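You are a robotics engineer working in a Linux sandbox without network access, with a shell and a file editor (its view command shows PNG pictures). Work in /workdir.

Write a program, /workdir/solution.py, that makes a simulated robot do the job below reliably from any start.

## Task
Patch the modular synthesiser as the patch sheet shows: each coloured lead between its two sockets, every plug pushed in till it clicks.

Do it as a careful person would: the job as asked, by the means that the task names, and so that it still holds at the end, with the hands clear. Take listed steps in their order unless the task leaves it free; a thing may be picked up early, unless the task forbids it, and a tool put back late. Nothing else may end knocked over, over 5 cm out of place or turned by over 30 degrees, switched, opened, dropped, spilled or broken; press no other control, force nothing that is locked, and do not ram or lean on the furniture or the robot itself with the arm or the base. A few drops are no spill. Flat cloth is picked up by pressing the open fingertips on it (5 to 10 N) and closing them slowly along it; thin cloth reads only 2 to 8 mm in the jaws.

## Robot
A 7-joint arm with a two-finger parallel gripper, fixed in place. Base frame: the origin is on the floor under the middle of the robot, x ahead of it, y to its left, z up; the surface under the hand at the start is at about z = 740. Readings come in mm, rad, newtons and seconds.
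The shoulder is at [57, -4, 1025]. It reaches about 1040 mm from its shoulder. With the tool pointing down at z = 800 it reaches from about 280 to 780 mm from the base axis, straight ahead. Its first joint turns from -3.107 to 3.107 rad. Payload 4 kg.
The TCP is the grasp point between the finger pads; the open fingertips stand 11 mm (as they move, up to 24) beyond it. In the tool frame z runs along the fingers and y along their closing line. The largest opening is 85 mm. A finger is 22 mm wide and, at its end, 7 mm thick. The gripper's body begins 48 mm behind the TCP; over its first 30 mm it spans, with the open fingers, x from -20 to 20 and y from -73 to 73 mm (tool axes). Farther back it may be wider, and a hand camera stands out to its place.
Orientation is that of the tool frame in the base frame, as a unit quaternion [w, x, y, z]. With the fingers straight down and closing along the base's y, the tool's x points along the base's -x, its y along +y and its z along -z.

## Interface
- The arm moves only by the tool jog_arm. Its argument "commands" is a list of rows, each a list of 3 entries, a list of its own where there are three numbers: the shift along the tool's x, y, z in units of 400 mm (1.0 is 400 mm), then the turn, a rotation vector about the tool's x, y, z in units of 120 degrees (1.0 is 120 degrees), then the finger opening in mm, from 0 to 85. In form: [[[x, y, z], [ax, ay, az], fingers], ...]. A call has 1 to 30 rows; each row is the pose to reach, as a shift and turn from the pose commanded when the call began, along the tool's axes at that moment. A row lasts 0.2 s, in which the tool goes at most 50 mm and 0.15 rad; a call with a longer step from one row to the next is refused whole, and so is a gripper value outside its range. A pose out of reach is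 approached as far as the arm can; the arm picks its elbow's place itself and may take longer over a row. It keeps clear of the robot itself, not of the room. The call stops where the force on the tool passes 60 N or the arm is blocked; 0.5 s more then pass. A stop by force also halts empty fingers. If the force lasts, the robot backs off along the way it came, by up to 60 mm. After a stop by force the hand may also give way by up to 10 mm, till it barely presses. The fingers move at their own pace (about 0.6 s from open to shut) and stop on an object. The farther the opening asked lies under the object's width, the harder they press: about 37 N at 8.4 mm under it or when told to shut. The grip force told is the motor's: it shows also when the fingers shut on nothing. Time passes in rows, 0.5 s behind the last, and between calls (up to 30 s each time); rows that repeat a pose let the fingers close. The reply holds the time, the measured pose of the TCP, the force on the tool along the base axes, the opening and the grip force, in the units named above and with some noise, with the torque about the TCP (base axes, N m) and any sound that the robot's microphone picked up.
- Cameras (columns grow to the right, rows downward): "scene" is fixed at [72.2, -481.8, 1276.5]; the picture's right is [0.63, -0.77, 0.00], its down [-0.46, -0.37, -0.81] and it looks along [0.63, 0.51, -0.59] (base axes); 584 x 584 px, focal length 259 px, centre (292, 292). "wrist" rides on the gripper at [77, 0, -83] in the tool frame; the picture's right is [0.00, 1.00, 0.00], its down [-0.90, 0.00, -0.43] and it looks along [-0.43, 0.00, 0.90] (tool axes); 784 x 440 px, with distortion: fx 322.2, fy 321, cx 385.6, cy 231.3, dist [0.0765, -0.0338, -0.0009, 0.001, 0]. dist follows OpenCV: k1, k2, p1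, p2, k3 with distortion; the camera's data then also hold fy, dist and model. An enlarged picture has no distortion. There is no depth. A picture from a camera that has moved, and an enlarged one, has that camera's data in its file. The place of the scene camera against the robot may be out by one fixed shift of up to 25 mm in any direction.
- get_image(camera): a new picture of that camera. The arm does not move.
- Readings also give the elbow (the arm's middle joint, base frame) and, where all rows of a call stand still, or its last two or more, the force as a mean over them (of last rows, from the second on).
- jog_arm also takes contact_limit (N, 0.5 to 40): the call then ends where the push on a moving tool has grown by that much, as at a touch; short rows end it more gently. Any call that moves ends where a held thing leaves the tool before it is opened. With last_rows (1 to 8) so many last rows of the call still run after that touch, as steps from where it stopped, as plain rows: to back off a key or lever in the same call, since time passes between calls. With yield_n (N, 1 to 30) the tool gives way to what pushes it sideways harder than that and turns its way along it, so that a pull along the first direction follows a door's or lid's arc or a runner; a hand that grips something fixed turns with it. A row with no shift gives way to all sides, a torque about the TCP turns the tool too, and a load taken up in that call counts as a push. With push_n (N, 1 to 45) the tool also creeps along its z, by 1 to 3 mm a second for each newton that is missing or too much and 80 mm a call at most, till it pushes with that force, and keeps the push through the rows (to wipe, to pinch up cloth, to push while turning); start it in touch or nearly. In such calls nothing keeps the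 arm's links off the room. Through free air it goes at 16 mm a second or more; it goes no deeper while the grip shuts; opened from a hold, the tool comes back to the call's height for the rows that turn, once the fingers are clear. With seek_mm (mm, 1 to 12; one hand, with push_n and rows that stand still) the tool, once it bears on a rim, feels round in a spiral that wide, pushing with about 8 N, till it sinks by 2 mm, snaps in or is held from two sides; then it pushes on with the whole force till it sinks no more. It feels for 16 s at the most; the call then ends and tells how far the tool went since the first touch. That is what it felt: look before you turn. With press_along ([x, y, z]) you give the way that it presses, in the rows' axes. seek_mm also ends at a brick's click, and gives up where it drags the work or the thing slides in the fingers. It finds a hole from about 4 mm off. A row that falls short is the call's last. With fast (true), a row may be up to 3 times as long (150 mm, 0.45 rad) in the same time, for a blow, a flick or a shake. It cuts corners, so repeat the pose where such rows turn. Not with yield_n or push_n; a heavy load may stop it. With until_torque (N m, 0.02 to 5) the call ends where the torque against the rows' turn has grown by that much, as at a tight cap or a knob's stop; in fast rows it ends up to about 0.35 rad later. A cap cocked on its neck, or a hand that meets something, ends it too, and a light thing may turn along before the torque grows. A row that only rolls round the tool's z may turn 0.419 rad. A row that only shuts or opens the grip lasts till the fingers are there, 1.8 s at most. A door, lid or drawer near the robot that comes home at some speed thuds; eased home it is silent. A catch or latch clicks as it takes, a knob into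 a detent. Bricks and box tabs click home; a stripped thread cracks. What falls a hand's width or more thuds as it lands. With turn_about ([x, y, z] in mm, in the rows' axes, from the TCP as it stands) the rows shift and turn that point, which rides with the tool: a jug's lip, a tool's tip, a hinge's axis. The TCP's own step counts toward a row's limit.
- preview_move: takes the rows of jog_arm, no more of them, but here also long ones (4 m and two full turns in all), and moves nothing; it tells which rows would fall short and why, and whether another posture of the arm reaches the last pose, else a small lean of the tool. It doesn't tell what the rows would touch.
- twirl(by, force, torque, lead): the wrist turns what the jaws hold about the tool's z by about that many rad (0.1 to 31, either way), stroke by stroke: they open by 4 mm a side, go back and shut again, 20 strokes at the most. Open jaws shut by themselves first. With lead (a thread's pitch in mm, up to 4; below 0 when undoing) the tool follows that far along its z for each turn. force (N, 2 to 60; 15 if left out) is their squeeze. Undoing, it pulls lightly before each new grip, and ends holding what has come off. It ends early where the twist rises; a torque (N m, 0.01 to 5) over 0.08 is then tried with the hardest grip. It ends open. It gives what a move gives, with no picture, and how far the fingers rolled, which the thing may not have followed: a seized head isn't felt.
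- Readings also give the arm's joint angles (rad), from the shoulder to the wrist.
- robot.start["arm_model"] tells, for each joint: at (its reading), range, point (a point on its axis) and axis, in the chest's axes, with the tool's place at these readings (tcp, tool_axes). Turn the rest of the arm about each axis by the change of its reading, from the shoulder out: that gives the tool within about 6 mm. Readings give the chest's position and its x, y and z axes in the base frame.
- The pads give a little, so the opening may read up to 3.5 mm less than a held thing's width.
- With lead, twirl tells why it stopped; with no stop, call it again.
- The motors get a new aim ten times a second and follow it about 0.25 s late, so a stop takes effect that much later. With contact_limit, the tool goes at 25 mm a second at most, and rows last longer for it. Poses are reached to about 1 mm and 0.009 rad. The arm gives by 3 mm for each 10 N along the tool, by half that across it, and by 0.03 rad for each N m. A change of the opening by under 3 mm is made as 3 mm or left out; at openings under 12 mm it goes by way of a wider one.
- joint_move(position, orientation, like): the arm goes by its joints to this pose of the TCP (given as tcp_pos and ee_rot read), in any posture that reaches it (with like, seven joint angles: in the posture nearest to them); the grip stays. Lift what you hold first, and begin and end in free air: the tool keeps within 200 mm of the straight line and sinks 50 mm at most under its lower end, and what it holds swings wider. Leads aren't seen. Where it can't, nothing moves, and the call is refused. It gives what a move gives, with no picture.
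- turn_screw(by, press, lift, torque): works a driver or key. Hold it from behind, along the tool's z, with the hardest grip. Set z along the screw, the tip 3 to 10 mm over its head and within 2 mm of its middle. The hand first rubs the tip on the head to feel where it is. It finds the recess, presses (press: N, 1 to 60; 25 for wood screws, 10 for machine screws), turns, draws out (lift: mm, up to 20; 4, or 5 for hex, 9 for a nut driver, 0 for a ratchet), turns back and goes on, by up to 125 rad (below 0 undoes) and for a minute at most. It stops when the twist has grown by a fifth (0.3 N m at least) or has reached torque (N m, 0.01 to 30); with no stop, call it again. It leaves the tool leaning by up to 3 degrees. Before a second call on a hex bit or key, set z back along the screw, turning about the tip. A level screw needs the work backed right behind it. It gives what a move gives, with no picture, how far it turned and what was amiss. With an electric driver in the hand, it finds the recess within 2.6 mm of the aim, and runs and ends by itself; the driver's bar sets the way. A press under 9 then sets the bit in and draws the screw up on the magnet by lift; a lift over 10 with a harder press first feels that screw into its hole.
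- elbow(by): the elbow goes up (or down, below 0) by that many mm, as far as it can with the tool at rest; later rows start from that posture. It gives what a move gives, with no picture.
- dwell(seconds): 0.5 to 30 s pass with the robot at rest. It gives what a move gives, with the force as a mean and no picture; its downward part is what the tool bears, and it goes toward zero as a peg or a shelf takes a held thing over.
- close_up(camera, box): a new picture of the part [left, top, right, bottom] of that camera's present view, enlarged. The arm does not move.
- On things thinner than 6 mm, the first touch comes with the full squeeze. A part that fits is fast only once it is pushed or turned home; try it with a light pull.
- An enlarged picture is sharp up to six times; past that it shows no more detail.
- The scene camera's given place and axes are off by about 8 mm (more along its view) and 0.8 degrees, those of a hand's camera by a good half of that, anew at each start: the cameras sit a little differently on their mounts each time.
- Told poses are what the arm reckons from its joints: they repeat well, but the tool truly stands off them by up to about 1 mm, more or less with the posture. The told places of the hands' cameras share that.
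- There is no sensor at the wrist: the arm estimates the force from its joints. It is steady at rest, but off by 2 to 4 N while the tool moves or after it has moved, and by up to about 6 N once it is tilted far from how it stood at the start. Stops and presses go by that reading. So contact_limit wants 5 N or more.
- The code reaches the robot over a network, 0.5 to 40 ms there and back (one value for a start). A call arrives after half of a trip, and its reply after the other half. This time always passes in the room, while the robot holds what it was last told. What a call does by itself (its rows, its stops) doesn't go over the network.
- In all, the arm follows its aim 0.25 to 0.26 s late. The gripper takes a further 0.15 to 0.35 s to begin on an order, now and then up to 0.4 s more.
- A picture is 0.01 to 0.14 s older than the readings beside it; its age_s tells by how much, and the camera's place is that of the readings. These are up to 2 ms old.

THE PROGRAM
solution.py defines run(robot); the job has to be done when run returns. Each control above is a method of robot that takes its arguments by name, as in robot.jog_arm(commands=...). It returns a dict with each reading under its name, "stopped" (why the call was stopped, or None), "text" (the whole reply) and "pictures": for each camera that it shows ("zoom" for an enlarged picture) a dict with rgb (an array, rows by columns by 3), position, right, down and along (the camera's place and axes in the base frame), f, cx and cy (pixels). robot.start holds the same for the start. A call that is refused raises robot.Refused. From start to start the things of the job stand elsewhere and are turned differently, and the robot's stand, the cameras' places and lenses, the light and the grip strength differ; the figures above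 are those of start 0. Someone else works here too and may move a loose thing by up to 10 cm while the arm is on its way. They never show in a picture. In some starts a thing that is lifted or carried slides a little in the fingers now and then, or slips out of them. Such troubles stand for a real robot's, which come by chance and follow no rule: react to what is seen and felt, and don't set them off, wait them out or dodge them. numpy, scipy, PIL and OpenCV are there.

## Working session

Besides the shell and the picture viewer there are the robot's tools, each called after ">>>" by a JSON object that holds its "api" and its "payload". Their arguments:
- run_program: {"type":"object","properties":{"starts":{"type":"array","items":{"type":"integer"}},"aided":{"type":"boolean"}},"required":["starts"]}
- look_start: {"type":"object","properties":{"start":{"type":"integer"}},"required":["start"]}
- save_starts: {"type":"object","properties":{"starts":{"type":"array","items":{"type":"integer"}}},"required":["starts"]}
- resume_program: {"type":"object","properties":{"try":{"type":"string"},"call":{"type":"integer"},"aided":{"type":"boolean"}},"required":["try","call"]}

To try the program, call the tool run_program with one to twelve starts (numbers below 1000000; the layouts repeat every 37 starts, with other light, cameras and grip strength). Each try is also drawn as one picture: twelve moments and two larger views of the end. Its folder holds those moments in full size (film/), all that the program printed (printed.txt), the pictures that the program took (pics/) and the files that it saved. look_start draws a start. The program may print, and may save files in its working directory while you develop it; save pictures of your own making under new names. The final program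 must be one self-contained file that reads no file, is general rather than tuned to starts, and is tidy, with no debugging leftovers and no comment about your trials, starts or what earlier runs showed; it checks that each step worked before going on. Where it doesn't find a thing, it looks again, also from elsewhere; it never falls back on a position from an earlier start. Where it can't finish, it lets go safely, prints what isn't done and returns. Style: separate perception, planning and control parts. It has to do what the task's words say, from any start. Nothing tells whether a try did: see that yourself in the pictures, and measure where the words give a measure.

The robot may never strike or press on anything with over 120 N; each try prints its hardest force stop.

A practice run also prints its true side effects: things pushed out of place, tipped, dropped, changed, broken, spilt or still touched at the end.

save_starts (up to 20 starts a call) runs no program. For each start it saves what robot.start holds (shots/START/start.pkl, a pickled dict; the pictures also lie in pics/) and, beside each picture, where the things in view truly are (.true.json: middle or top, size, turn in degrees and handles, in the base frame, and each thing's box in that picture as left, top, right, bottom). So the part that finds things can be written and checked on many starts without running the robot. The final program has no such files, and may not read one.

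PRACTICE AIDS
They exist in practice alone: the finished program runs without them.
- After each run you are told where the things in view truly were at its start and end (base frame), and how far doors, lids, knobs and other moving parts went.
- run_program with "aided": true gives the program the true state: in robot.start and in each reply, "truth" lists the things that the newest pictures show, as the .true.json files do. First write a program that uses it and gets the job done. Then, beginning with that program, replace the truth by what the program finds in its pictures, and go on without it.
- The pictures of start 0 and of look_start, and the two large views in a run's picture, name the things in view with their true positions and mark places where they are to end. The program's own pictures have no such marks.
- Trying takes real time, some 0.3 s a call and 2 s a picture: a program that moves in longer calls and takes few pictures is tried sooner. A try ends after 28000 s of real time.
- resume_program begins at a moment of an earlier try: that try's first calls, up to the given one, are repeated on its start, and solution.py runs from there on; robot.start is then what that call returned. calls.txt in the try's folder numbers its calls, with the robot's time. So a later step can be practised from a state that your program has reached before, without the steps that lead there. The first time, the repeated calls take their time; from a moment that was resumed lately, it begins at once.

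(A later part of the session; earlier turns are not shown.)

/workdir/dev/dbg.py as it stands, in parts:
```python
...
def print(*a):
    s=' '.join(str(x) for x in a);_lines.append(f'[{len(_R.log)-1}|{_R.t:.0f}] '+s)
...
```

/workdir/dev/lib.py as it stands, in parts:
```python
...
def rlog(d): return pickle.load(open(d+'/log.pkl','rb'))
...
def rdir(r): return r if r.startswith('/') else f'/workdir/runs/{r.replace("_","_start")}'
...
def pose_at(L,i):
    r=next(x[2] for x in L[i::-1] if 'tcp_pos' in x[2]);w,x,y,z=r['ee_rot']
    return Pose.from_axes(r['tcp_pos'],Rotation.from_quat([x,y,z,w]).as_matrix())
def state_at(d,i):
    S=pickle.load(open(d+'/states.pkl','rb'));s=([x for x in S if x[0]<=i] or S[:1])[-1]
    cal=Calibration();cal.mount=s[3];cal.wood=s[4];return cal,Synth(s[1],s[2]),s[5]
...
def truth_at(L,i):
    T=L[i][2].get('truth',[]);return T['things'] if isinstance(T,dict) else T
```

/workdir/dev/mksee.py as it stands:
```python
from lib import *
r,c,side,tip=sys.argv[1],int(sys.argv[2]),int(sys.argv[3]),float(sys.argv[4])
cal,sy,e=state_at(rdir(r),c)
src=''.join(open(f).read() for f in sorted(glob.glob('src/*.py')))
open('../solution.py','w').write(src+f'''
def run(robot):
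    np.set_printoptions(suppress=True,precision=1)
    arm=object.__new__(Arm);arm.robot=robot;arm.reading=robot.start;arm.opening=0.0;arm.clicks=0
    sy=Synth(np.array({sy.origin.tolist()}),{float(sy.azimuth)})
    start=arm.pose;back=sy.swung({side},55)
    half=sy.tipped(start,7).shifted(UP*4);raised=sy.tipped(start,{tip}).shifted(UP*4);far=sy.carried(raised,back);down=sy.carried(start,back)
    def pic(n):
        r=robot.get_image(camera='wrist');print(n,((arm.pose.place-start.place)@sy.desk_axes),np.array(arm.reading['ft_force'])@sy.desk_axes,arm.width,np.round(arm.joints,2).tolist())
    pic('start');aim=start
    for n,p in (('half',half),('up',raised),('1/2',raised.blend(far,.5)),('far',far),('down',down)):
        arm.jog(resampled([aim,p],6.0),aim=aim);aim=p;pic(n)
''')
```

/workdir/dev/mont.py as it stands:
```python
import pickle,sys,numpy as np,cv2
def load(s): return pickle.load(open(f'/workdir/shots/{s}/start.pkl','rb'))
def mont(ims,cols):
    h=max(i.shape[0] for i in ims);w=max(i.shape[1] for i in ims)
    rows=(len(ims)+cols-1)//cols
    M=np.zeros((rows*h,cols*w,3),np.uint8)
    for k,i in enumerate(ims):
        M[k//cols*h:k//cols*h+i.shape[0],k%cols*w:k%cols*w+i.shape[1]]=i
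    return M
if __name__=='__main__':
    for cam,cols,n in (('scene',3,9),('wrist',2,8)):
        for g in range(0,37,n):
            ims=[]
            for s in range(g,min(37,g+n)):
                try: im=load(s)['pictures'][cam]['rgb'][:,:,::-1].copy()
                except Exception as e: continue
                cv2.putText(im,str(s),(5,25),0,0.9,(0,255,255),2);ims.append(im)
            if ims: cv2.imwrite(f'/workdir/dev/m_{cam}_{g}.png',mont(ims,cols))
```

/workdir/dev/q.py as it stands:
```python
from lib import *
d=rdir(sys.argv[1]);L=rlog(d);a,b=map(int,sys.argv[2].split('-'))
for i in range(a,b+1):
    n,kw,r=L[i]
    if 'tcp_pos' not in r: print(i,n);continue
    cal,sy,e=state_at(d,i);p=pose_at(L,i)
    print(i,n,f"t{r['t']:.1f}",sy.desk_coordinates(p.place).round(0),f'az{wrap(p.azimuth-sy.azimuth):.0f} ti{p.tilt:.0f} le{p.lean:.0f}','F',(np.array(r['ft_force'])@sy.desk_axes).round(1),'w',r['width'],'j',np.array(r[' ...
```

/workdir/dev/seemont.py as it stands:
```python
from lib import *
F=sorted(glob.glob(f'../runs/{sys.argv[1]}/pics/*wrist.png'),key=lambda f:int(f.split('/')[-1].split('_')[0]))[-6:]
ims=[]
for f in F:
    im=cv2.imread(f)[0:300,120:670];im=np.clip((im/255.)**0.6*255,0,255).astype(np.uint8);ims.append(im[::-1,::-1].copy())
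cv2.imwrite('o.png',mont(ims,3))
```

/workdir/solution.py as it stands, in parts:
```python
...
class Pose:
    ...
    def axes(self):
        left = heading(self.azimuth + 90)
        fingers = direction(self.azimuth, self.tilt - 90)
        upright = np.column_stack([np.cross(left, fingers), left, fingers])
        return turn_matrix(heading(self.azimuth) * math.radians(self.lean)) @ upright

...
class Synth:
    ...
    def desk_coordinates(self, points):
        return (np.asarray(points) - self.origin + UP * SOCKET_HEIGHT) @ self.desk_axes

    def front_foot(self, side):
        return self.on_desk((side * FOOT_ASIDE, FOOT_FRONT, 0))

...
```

View /workdir/dev/o.png

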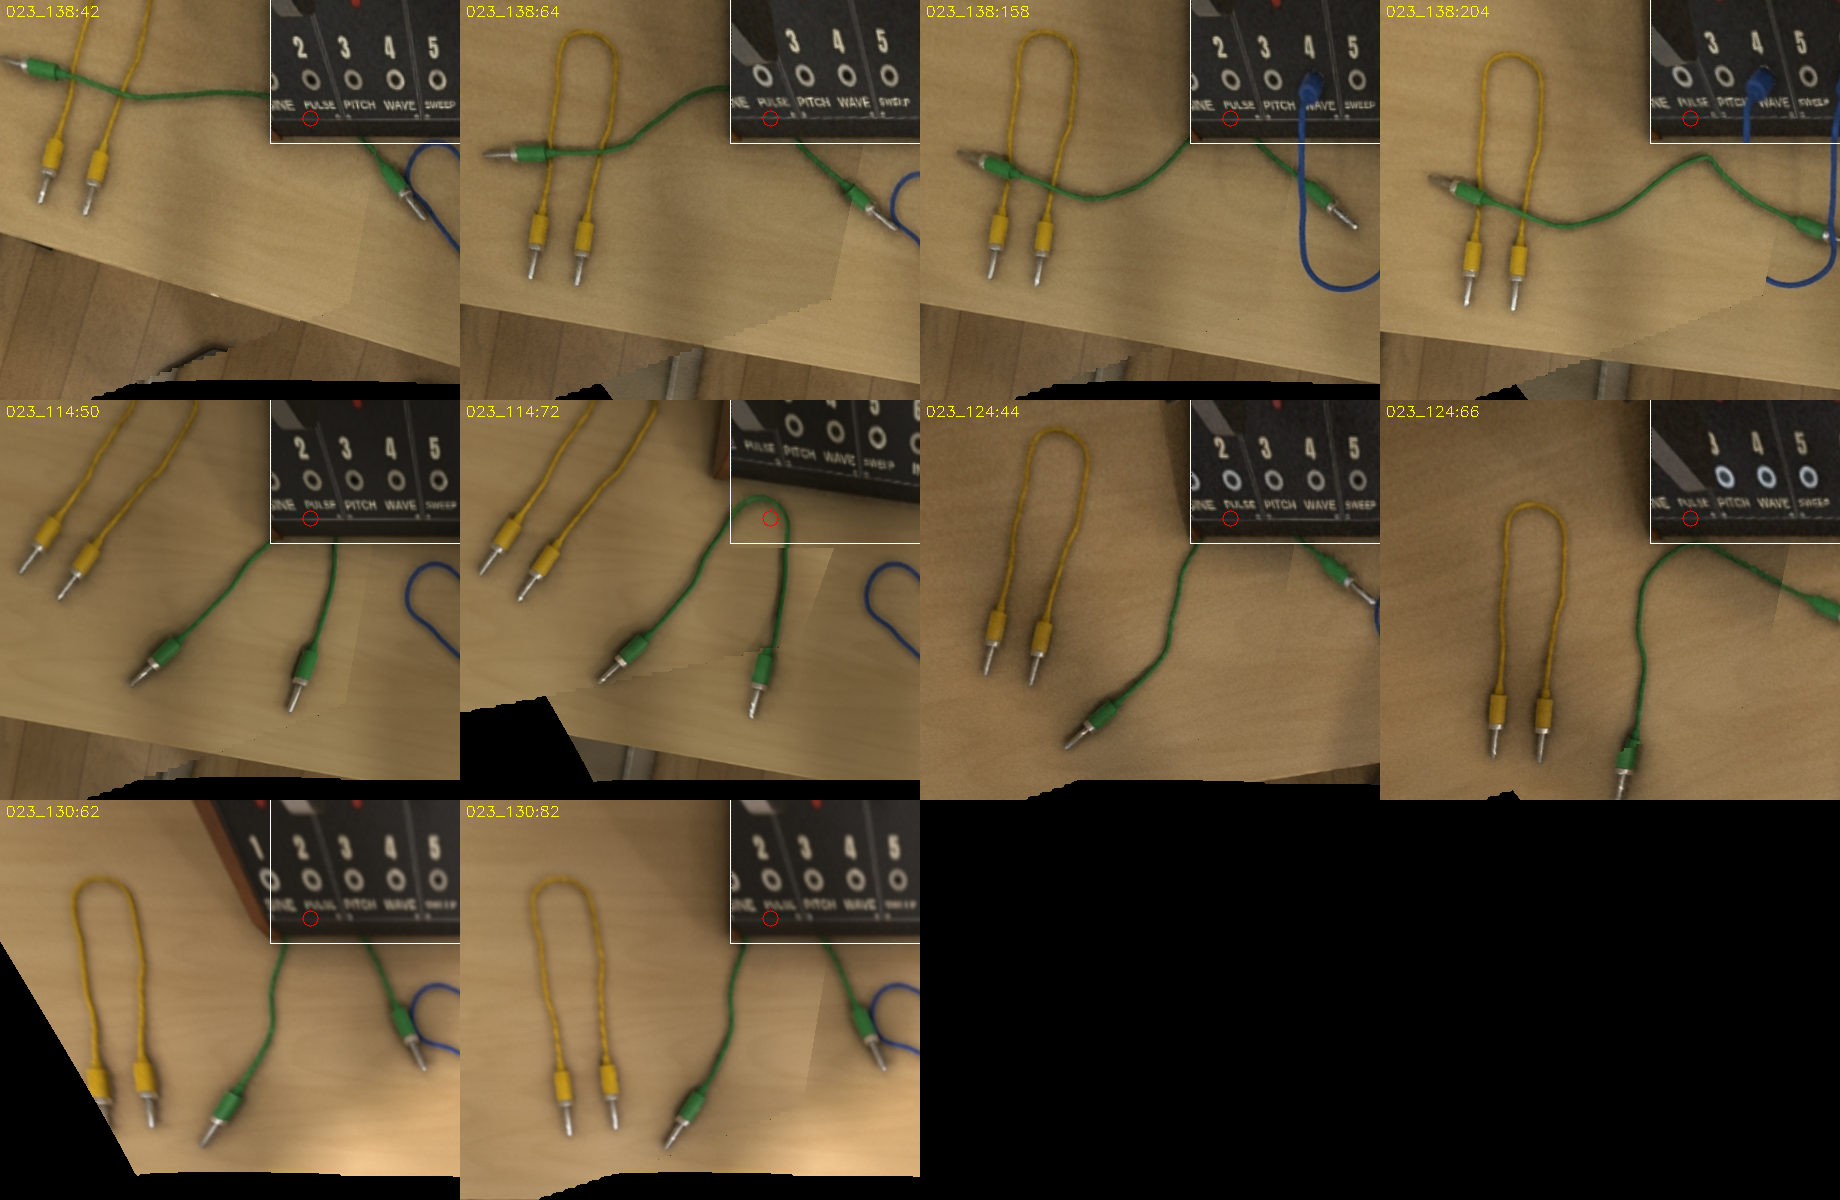

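```bash
cd /workdir/dev; python3 mksee.py 023_138 51 -1 7; sed -i "s/for n,p in (('half',half),('up',raised),('1\/2',raised.blend(far,.5)),('far',far),('down',down)):/for n,p in (('up',raised),('1\/3',raised.blend(far,.33)),('2\/3',raised.blend(far,.66)),('far',far),('down',down)):/" ../solution.py; python3 - <<'E'
from lib import *
import re
for r in ('114','124','125','129','130','138'):
    d=rdir('023_'+r);L=rlog(d)
    for l in open(d+'/trace.txt'):
        m=re.match(r'\[(\d+)\|\d+\] slide_case',l)
        if not m: continue
        c=int(m[1]);cal,sy,e=state_at(d,c)
        k=next(i for i in range(c,len(L)) if L[i][0]=='jog_arm' and L[i][1]['commands'][0][2]==0)
        p0=pose_at(L,k);x=L[k+1][2];cm=np.array(L[k+1][1]['commands'][-1][0])*400
        cal,s2,e=state_at(d,k+25)
        print(r,k,sy.desk_coordinates(p0.place).round(),f'ti{p0.tilt:.0f}','aim',(p0.axes@cm@sy.desk_axes).round(),'got',((pose_at(L,k+1).place-p0.place)@sy.desk_axes).round(),'F',(np.array(x['ft_force'])@sy.desk_axes).round(),x['width'],(x['stopped'] or '')[:40],'foot',[((s2.front_foot(s)-sy.front_foot(s))@sy.desk_axes).round()[:2].tolist() for s in (-1,1)])
E
```

```text
114 199 [-224.   27.   57.] ti55 aim [28. 58.  0.] got [17. 32.  0.] F [-0. -5.  0.] 0.0 stopped in row 7: the held thing left th foot [[5.0, 13.0], [4.0, -2.0]]
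114 215 [-224.   27.   58.] ti55 aim [21. 45. -0.] got [15. 32.  1.] F [-2. -3.  1.] 0.0 stopped in row 7: the held thing left th foot [[4.0, 14.0], [4.0, -1.0]]
124 220 [-222.   27.   58.] ti55 aim [28. 56. -0.] got [11. 26. -0.] F [ 0.  0. -2.] 0.0 stopped in row 6: the held thing left th foot [[2.0, 8.0], [2.0, 1.0]]
124 240 [-222.   26.   57.] ti55 aim [24. 48. -0.] got [12. 27. -0.] F [ 1. -0. -1.] 0.0 stopped in row 6: the held thing left th foot [[2.0, 7.0], [2.0, -0.0]]
125 246 [223.  24.  68.] ti30 aim [-26.  57.   0.] got [-12.  29.   0.] F [ 1. -2.  2.] 0.0 stopped in row 6: the held thing left th foot [[-2.0, -0.0], [-2.0, 7.0]]
125 270 [223.  25.  68.] ti30 aim [-23.  50.   0.] got [-13.  28.   0.] F [ 1. -2.  2.] 0.0 stopped in row 6: the held thing left th foot [[-3.0, 0.0], [-3.0, 8.0]]
129 103 [221.  23.  67.] ti30 aim [-26.  55.   0.] got [-24.  55.  -0.] F [ 2. -3. -1.] 0.0 stopped in row 12: the held thing left t foot [[-11.0, -2.0], [-14.0, 40.0]]
129 321 [221.  27.  64.] ti42 aim [-24.  58.  -1.] got [-14.  41.  -0.] F [ 3. -2. -3.] 0.0 stopped in row 8: the held thing left th foot [[-6.0, -0.0], [-6.0, 21.0]]
129 345 [222.  25.  63.] ti42 aim [-14.  36.  -0.] got [-13.  36.  -0.] F [ 2. -3. -3.] 0.0 stopped in row 8: the held thing left th foot [[-4.0, -1.0], [-5.0, 18.0]]
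130 233 [-223.   28.   58.] ti55 aim [28. 57. -0.] got [15. 29.  0.] F [-1. -3.  2.] 0.0 stopped in row 6: the held thing left th foot [[3.0, 9.0], [3.0, -1.0]]
130 257 [-223.   28.   58.] ti55 aim [23. 48. -0.] got [13. 28. -1.] F [-1. -1.  1.] 0.0 stopped in row 6: the held thing left th foot [[3.0, 8.0], [2.0, -0.0]]
138 167 [-223.   26.   63.] ti42 aim [21. 47. -4.] got [16. 40.  0.] F [ -7. -11.   2.] 14.0  foot [[12.0, 34.0], [11.0, 1.0]]
138 399 [-224.   25.   64.] ti42 aim [26. 53.  3.] got [15. 28.  1.] F [-1. -1. -1.] 0.0 stopped in row 6: the held thing left th foot [[3.0, 9.0], [3.0, -1.0]]
138 419 [-223.   25.   63.] ti42 aim [22. 44.  3.] got [14. 27.  2.] F [-1. -0. -1.] 0.0 stopped in row 6: the held thing left th foot [[3.0, 9.0], [3.0, -0.0]]
```

>>> {"api": "resume_program", "payload": {"try": "023_start138", "call": 51, "aided": true}}

```text
start 138: the program ran to its end; ended at 175 s after 11 calls; force stops 0; side effects: synth case is still touched; picture: runs/026_start138/film.png
truly, at the start (base frame, mm): red synthesiser lead middle [583.0, 166.0, 743.0]; red synthesiser plug middle [463.0, 160.0, 747.0], turned -76.0 degrees; red synthesiser plug middle [474.0, 116.0, 747.0], turned -76.0 degrees; yellow synthesiser lead middle [124.0, 642.0, 743.0]; yellow synthesiser plug middle [16.0, 561.0, 747.0], turned -44.0 degrees; yellow synthesiser plug middle [49.0, 529.0, 747.0], turned -44.0 degrees; blue synthesiser lead middle [353.0, 330.0, 743.0]; blue synthesiser plug middle [352.0, 209.0, 747.0], turned 10.0 degrees; blue synthesiser plug middle [397.0, 217.0, 747.0], turned 10.0 degrees; green synthesiser lead middle [250.0, 471.0, 743.0]; green synthesiser plug middle [131.0, 453.0, 747.0], turned -70.0 degrees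; green synthesiser plug middle [146.0, 409.0, 747.0], turned -70.0 degrees; purple synthesiser lead middle [807.0, 87.0, 743.0]; purple synthesiser plug middle [699.0, 33.0, 747.0], turned -53.0 degrees; purple synthesiser plug middle [727.0, -4.0, 747.0], turned -53.0 degrees
truly, at the end (base frame, mm): red synthesiser lead middle [583.0, 166.0, 743.0]; red synthesiser plug middle [463.0, 160.0, 747.0], turned -76.0 degrees; red synthesiser plug middle [474.0, 116.0, 747.0], turned -76.0 degrees; yellow synthesiser lead middle [124.0, 642.0, 743.0]; yellow synthesiser plug middle [16.0, 561.0, 748.0], turned -44.0 degrees; yellow synthesiser plug middle [49.0, 529.0, 748.0], turned -44.0 degrees; blue synthesiser lead middle [358.0, 331.0, 743.0]; blue synthesiser plug middle [352.0, 209.0, 748.0], turned 9.0 degrees; blue synthesiser plug middle [397.0, 217.0, 747.0], turned 10.0 degrees; green synthesiser lead middle [215.0, 542.0, 744.0]; green synthesiser plug middle [53.0, 645.0, 748.0], turned -128.0 degrees; green synthesiser plug middle [310.0, 379.0, 748.0], turned 19.0 degrees; purple synthesiser lead middle [807.0, 87.0, 743.0]; purple synthesiser plug middle [699.0, 33.0, 747.0], turned -53.0 degrees; purple synthesiser plug middle [727.0, -4.0, 747.0], turned -53.0 degrees; modular synthesiser middle [467.0, 465.0, 805.0], turned -34.0 degrees
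start [0. 0. 0.] [-0.6 -1.1  3.3] 14.0 [1.17, 0.72, -0.23, 2.35, 2.68, 0.71, 0.26]
up [-0.2 -7.4 16.2] [  1.    1.  -20.8] 14.0 [1.25, 0.6, -0.07, 2.2, 2.5, 0.28, 0.45]
1/3 [ -6.4 -27.1  19.9] [ -0.6   3.1 -16.9] 14.0 [1.34, 0.61, 0.0, 2.14, 2.4, 0.25, 0.48]
2/3 [-10.2 -51.8  29.5] [ 0.4 -4.2 -1.8] 14.0 [1.44, 0.62, 0.12, 2.07, 2.28, 0.2, 0.52]
far [-13.4 -62.6  29.7] [ 3.1 16.2  8.2] 14.0 [1.63, 0.66, 0.35, 2.01, 2.12, 0.07, 0.56]
down [-13.7 -60.5  24.9] [ 6.2 14.6 32.1] 14.4 [1.41, 0.7, -0.02, 2.13, 2.36, 0.53, 0.35]
```

```bash
cd /workdir/dev; rm -f o.png; python3 seemont.py 026_start138
```

```text
(no output)
```

View /workdir/dev/o.png

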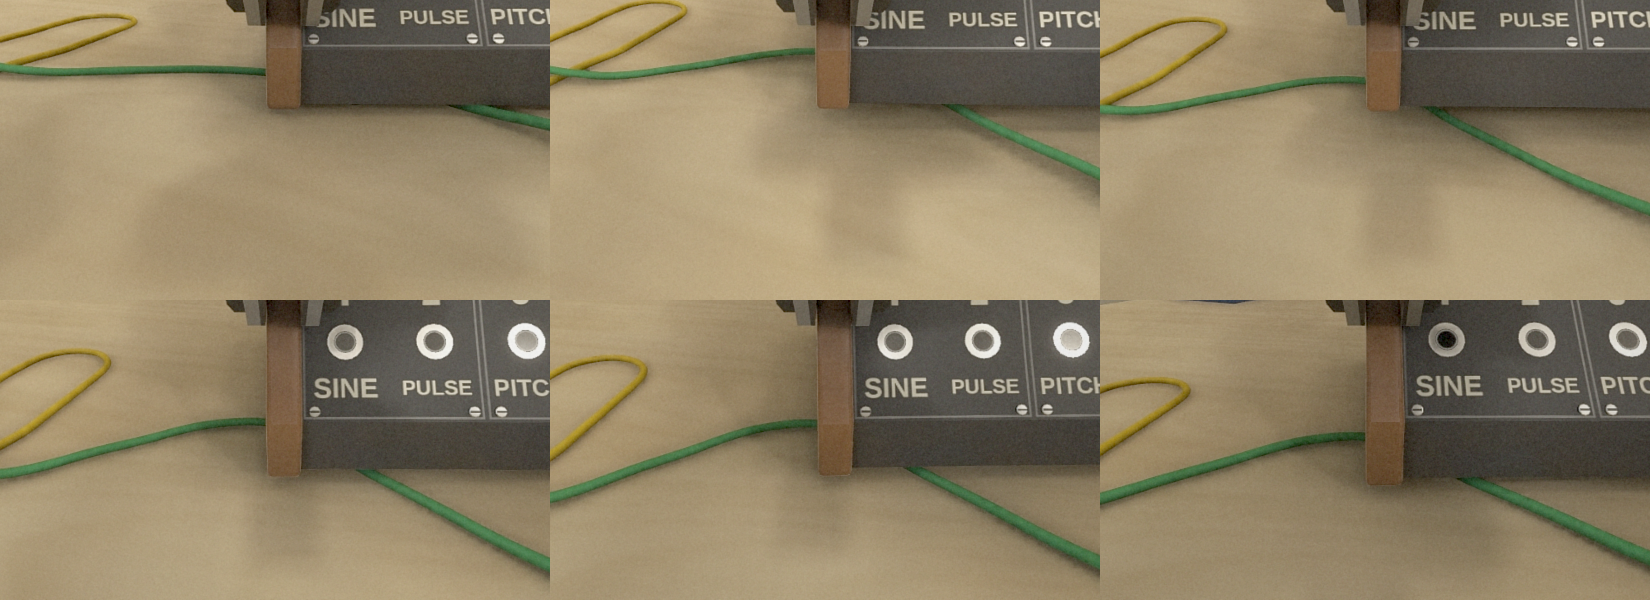

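```bash
cd /workdir/dev; python3 q.py 023_113 640-648 | cut -c1-200; grep -n -E "^\[(13[5-9]|14[0-9]|29[5-9]|30[0-5]|52[5-9]|53[0-5])\|" ../runs/023_start113/trace.txt | cut -c1-120; rm -f o.png; python3 sh.py 4 0.6 023_113:145,146,181,247,302,532,557,622 023_125:350,375 023_129:217 023_113:654; cat src/20_panel.py | sed -n 95,141p
```

```text
640 jog_arm t1650.5 [ 44. 135.  29.] az-14 ti16 le0 F [ 1.2 -3.6 -0.9] w 24.3 j [1.02 0.66 0.09 2.09 0.56 0.17 2.06] {'contact_limit': 7.0} 6 
641 jog_arm t1652.0 [ 42. 135.  29.] az-14 ti17 le-0 F [-0.7 -3.5  1.3] w 16.0 j [1.04 0.66 0.11 2.1  0.56 0.16 2.06] {} 2 
642 jog_arm t1653.6 [ 44. 136.  55.] az-13 ti16 le0 F [-3.2 -1.4  1.2] w 16.0 j [0.97 0.6  0.02 2.08 0.55 0.25 2.09] {'contact_limit': 14.0} 2 
643 close_up
644 jog_arm t1659.5 [ 45. 132. 164.] az-14 ti11 le5 F [ 1.3 -6.9 -4.2] w 16.0 j [ 0.59  0.41 -0.35  1.9   0.25  0.66  2.46] {'contact_limit': 14.0} 18 stopped in row 6: the force on the tool changed b
645 jog_arm t1661.4 [ 41. 137.  59.] az-13 ti17 le0 F [-0.3 -1.4 -1.3] w 16.0 j [0.98 0.58 0.02 2.09 0.58 0.24 2.05] {} 7 
646 jog_arm t1662.3 [ 45. 136.  51.] az-14 ti16 le0 F [-0.3  0.1 -1.7] w 16.0 j [0.96 0.61 0.01 2.08 0.58 0.24 2.06] {} 2 
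647 jog_arm t1663.2 [ 42. 134.  54.] az-13 ti17 le0 F [-0.9 -2.1  1.5] w 16.0 j [0.96 0.6  0.01 2.08 0.58 0.25 2.06] {'contact_limit': 14.0} 2 
648 jog_arm t1665.0 [ 42. 134.  37.] az-14 ti16 le-0 F [-4.8 -2.3  2.3] w 16.0 j [1.   0.64 0.04 2.08 0.6  0.22 2.02] {'contact_limit': 7.0} 6 stopped in row 4: the force on the tool changed by as muc
41:[140|421]   sight_grip [ 6.8  0.6 15.5] th30.0
42:[143|432]   sight_grip [ 8.3  0.8 13.9] th31.7
43:[143|432]   socket [-0.3  0.3 -0. ]
44:[145|434]   sight_grip [ 9.9  0.4 11.3] th34.2
45:[146|434] lay_down  1 [ 6.8  0.6 15.5] th30.0 None
46:[146|434] bring_back
47:[149|442] Setback: the panel is not where it was seen
89:[295|839]   plug [-378.5  132.8    7.4] az166.0 p-0.0
90:[302|850] bring_back
91:[305|854] Setback: the yellow plug is not held properly
166:[526|1416]   plug [190.3 117.    7.3] az-79.6 p-0.1
167:[532|1425] bring_back
168:[535|1428] Setback: the purple plug is not held properly
        mount = values[4:] if calibrate else None
        return np.vstack([(view.project(trial.on_panel(found), mount) - pixels) * view.mm_per_pixel(synth.origin)
                          for view, (found, pixels) in zip(views, matches)])

    start = np.concatenate([np.zeros(4), calibration.mount])[:len(doubt)]
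    values = least_squares(lambda v: np.concatenate([errors(v).ravel() / 0.6, v / doubt]),
                           start, loss="soft_l1", x_scale=doubt).x
    agreeing = marks[np.linalg.norm(errors(values), axis=1) < (4.0 if reach > 4 else 2.0)]
    if calibrate:
        calibration.mount = values[4:]
    return Synth(synth.origin + values[:3], synth.azimuth + values[3]), agreeing


def count_of(kind, marks):
    return int(np.isin(marks[:, 1], kind[:, 1]).sum())


def socket_offset(view, synth, number):
    """How far that socket's ring shows from where it is thought to be, or None."""
    for mark, pixel in zip(*match_marks(view, synth, 6)):
        if np.array_equal(mark, RINGS[number - 1]):
            ray, away = view.rays([pixel])[0], synth.socket(number) - view.place
            return ray * (away @ synth.inward) / (ray @ synth.inward) - away
    return None


def find_synth(view, known=None):
    """The synthesiser as one picture shows it, or None.

    A known place is tried first; its height is then taken as measured.
    """
    socket_z = known.origin[2] if known else NOMINAL_DESK_Z + SOCKET_HEIGHT
    height_doubt = 0.3 if known else 10.0

    def guesses():
        if known:
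            yield known
        yield from guess_synths(view, socket_z)

    for guess in guesses():
        synth, _ = fit_synth([view], guess, 9, height_doubt)
        synth, marks = fit_synth([view], synth, 3.5, height_doubt)
        if count_of(LAMPS, marks) >= 3 and len(marks) >= 9:
            return synth
    return None
```

View /workdir/dev/o.png

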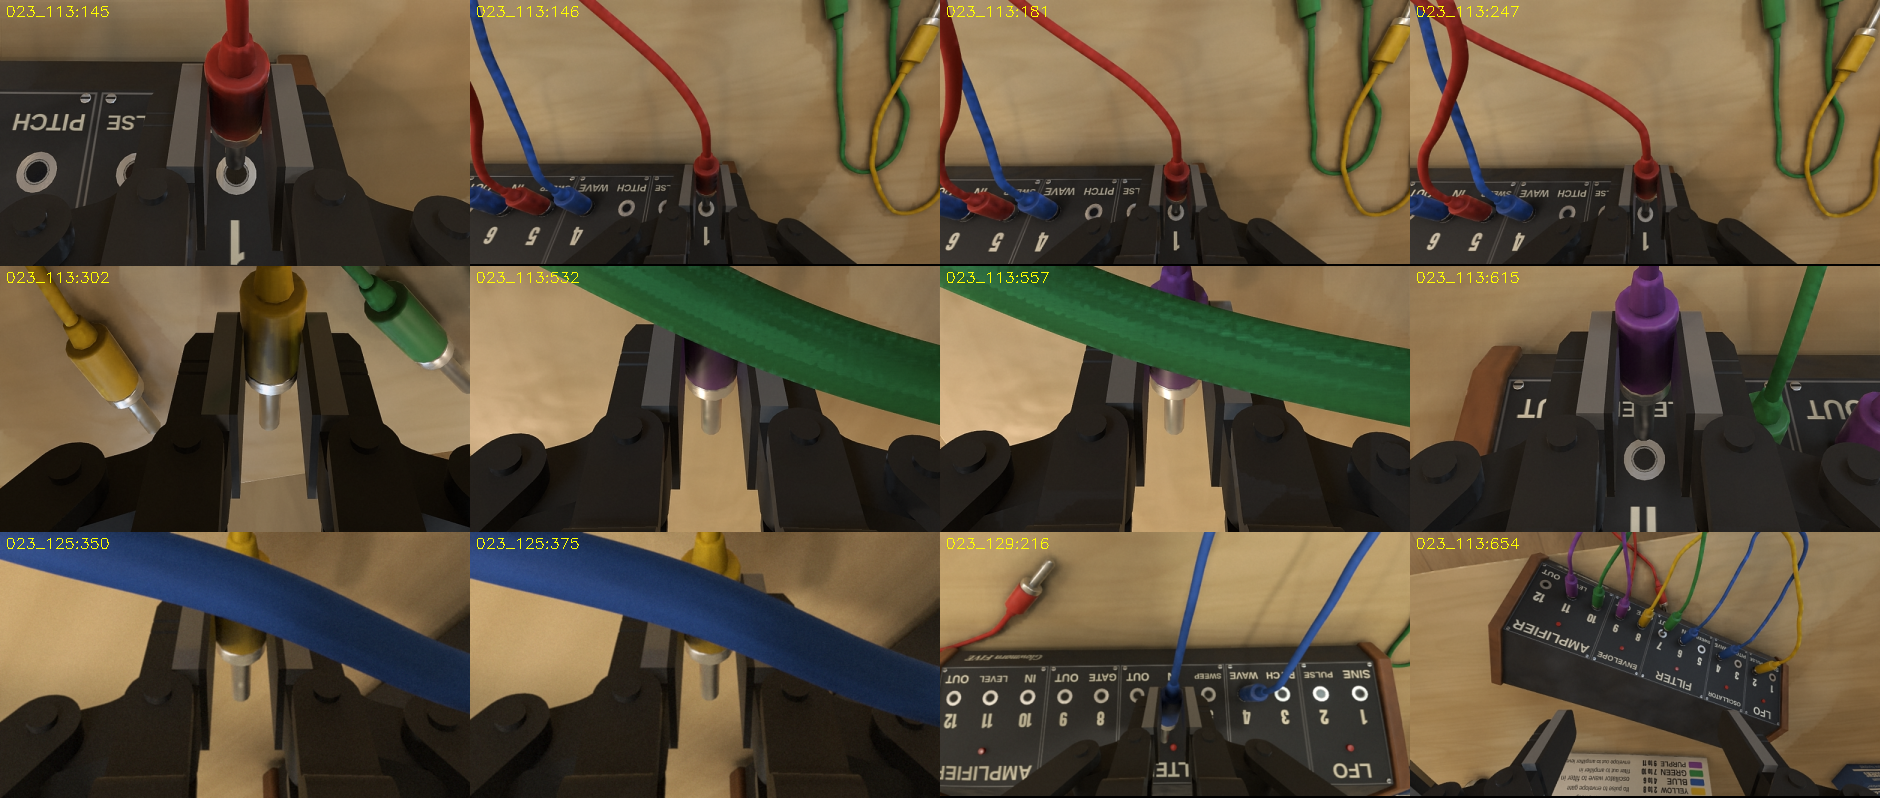

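```bash
cd /workdir/dev; python3 q.py 023_113 649-653 | cut -c1-190; python3 - <<'E'
from lib import *
d=rdir('023_113');L=rlog(d)
for i in range(620,660):
    T=[t for t in truth_at(L,i) if t['name'].startswith('mod')]
    if T and L[i][0] in('get_image','close_up'): print(i,L[i][0],T[0]['centre'],T[0].get('yaw'),T[0].get('tilt'))
E
sed -n '/^def plug_close_up/,$p' src/35_plugs.py; grep -n "^def \|^[A-Z_]* = " src/35_plugs.py src/10_view.py src/34_desk.py; sed -n '/^def lead_colour\|^def colour_score\|^def lead_score/,/^def /p' src/*.py
```

```text
649 jog_arm t1667.0 [ 42. 134.  38.] az-14 ti16 le-0 F [-0.4 -1.7 -2.5] w 25.0 j [1.   0.64 0.05 2.08 0.6  0.22 2.02] {} 2 
650 jog_arm t1668.5 [ 43. 140.  70.] az-14 ti16 le-0 F [ 1.  -0.9 -3.2] w 25.0 j [ 0.95  0.56 -0.03  2.07  0.57  0.32  2.06] {} 5 
651 jog_arm t1670.4 [ 41. 137. 209.] az-14 ti12 le6 F [ -3.2 -11.9 -18.7] w 24.0 j [ 0.58  0.32 -0.36  1.86  0.18  0.76  2.52] {} 7 
652 joint_move t1672.5 [  2. 155. 294.] az0 ti6 le0 F [  1.   -4.1 -21.3] w 24.3 j [ 0.44  0.37 -0.76  1.56  0.31  1.23  2.56] {} 0 
653 jog_arm t1675.0 [  2. 155. 294.] az0 ti6 le1 F [-1.6 -3.4 -3.3] w 84.8 j [ 0.44  0.37 -0.76  1.56  0.31  1.23  2.56] {} 2 
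623 get_image [487.0, 500.0, 804.0] -52.0 0
635 close_up [487.0, 500.0, 804.0] -52.0 0
637 close_up [487.0, 500.0, 804.0] -52.0 0
643 close_up [487.0, 500.0, 804.0] -52.0 0
654 get_image [372.0, 439.0, 811.0] -75.0 6
656 close_up [372.0, 439.0, 811.0] -75.0 6
658 close_up [372.0, 439.0, 811.0] -75.0 6
def plug_close_up(views, plug, desk_z):
    """A loose plug as close views show it: flat on the desk, unless a raised one fits clearly better."""
    frame = level_frame(plug.azimuth)
    flat, flat_agreement = fit_plug(views, lying_plug(plug.colour, plug.place, plug.azimuth, desk_z), frame,
                                    (6, 6, 0.3, 0.5, 15))
    if flat_agreement > 0.85:
        return flat, flat_agreement
    sight = unit(views[-1].place - plug.place)
    guesses = [Plug(plug.colour, plug.place + sight * rise / sight[2], direction(plug.azimuth, pitch))
               for rise, pitch in ((3, 0), (4, -12), (10, 0), (10, 15), (14, -22), (24, -35))]
    fits = [fit_plug(views, guess, frame, (8, 8, 8, 15, 15), (5.0, 3.0, 2.0, 1.2)) for guess in guesses]
    raised, agreement = max(fits, key=lambda fit: fit[1])
    clearly = agreement > flat_agreement + 0.1 and raised.place[2] > desk_z + AXIS_HEIGHT - 1.5
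    return (raised, agreement) if clearly else (flat, flat_agreement)


def lead_volume(views, points):
    """For each of a grid of points in space, whether all the views show a lead of one colour there."""
    return np.max([np.min([view.sample(view.colour(colour), points) for view in views], axis=0)
                   for colour in LEAD_CHROMA], axis=0) > 0.5


def seated_gap(views, synth, number, colour):
    """How far the plug of that colour stands out from home in that socket; None where none shows there."""
    def filled(plug):
        shares = [0.0]
        for view in views:
            outline = body_outline(plug, view.place)[0]
            inside = outline + 0.3 * (plug.place - outline)
            if view.shows(inside).all():
                shares.append(view.sample(view.colour(colour), inside[None]).mean())
        return max(shares)

    plug = max((synth.plug_at(number, colour, gap) for gap in (0, 7, 14, 21)), key=filled)
    if filled(plug) < 0.4:
        return None
    clear = [view for view in views if view.shows(plug.place)]
    plug, _ = fit_plug(clear, plug, synth.panel_axes[:, [2, 0, 1]], (8, 0.5, 0.5, 1, 1))
    return (synth.socket(number) - plug.point(0)) @ synth.inward


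def held_plug(view, pose, expected):
    """The plug between the fingers, in tool axes, or None. It may have slid or turned about the closing line."""
    def fit(forward, down, turn):
        guess = Plug(expected.colour, expected.place + (forward, 0, down),
                     turn_matrix((0, math.radians(turn), 0)) @ expected.axis)
        return fit_plug([view], guess.in_base(pose), pose.axes, (6, 1.5, 4, 10, 1))

    plug, agreement = fit(0, 0, 0)
    if agreement < 0.8:
        plug, agreement = max(itertools.starmap(fit, grid((0, -6, 6), (0, -4, 4), (0, -15, 15))), key=lambda f: f[1])
    return plug.in_tool(pose) if agreement > 0.6 else None
src/35_plugs.py:7:def grid(*axes):
src/35_plugs.py:12:PLUG_BODY = grid((9, 14, 20, 26, 31), (-4.5, 0, 4.5))
src/35_plugs.py:13:PLUG_BOOT = grid((38, 42, 46), (0,))
src/35_plugs.py:14:PLUG_FLANKS = grid((10, 20, 30), (-13, 13))
src/35_plugs.py:15:PLUG_BOOT_FLANKS = grid((43, 47), (-8, 8))
src/35_plugs.py:16:PLUG_PIN = grid((-1, -6, -12), (-3, 0, 3))
src/35_plugs.py:19:def plug_on_desk(view, colour, spot):
src/35_plugs.py:38:def body_outline(plug, eye):
src/35_plugs.py:54:def match_outline(view, plug, reach):
src/35_plugs.py:77:def fit_plug(views, plug, frame, doubt, reaches=(4.0, 2.0, 1.2)):
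src/35_plugs.py:111:def level_frame(azimuth):
src/35_plugs.py:115:def lying_plug(colour, spot, azimuth, desk_z):
src/35_plugs.py:119:def loose_plugs(view, synth, colour):
src/35_plugs.py:136:def distinct_plugs(scored):
src/35_plugs.py:145:def plug_close_up(views, plug, desk_z):
src/35_plugs.py:161:def lead_volume(views, points):
src/35_plugs.py:167:def seated_gap(views, synth, number, colour):
src/35_plugs.py:186:def held_plug(view, pose, expected):
src/10_view.py:6:LEAD_CHROMA = {"red": (0.88, 0.08), "yellow": (0.07, -1.0), "blue": (-0.55, 0.87),
src/10_view.py:8:GREY_CHROMA = (-0.13, 0.27)
src/10_view.py:9:USUAL_WOOD_CHROMA = (0.20, -0.36)
src/10_view.py:12:def chroma_of(rgb):
src/10_view.py:17:def blur(image, sigma):
src/10_view.py:21:def disc(radius):
src/10_view.py:25:def peaks(response, radius, floor, most):
src/34_desk.py:7:DESK_CELL = 2.0
src/34_desk.py:11:def desk_grid(height):
src/34_desk.py:17:def hidden_by_synth(view, synth, points):
src/34_desk.py:27:def well_seen(view, synth, points):
src/34_desk.py:34:def front_edge(views, synth, inside):
src/34_desk.py:61:def lead_maps(views, synth):
```

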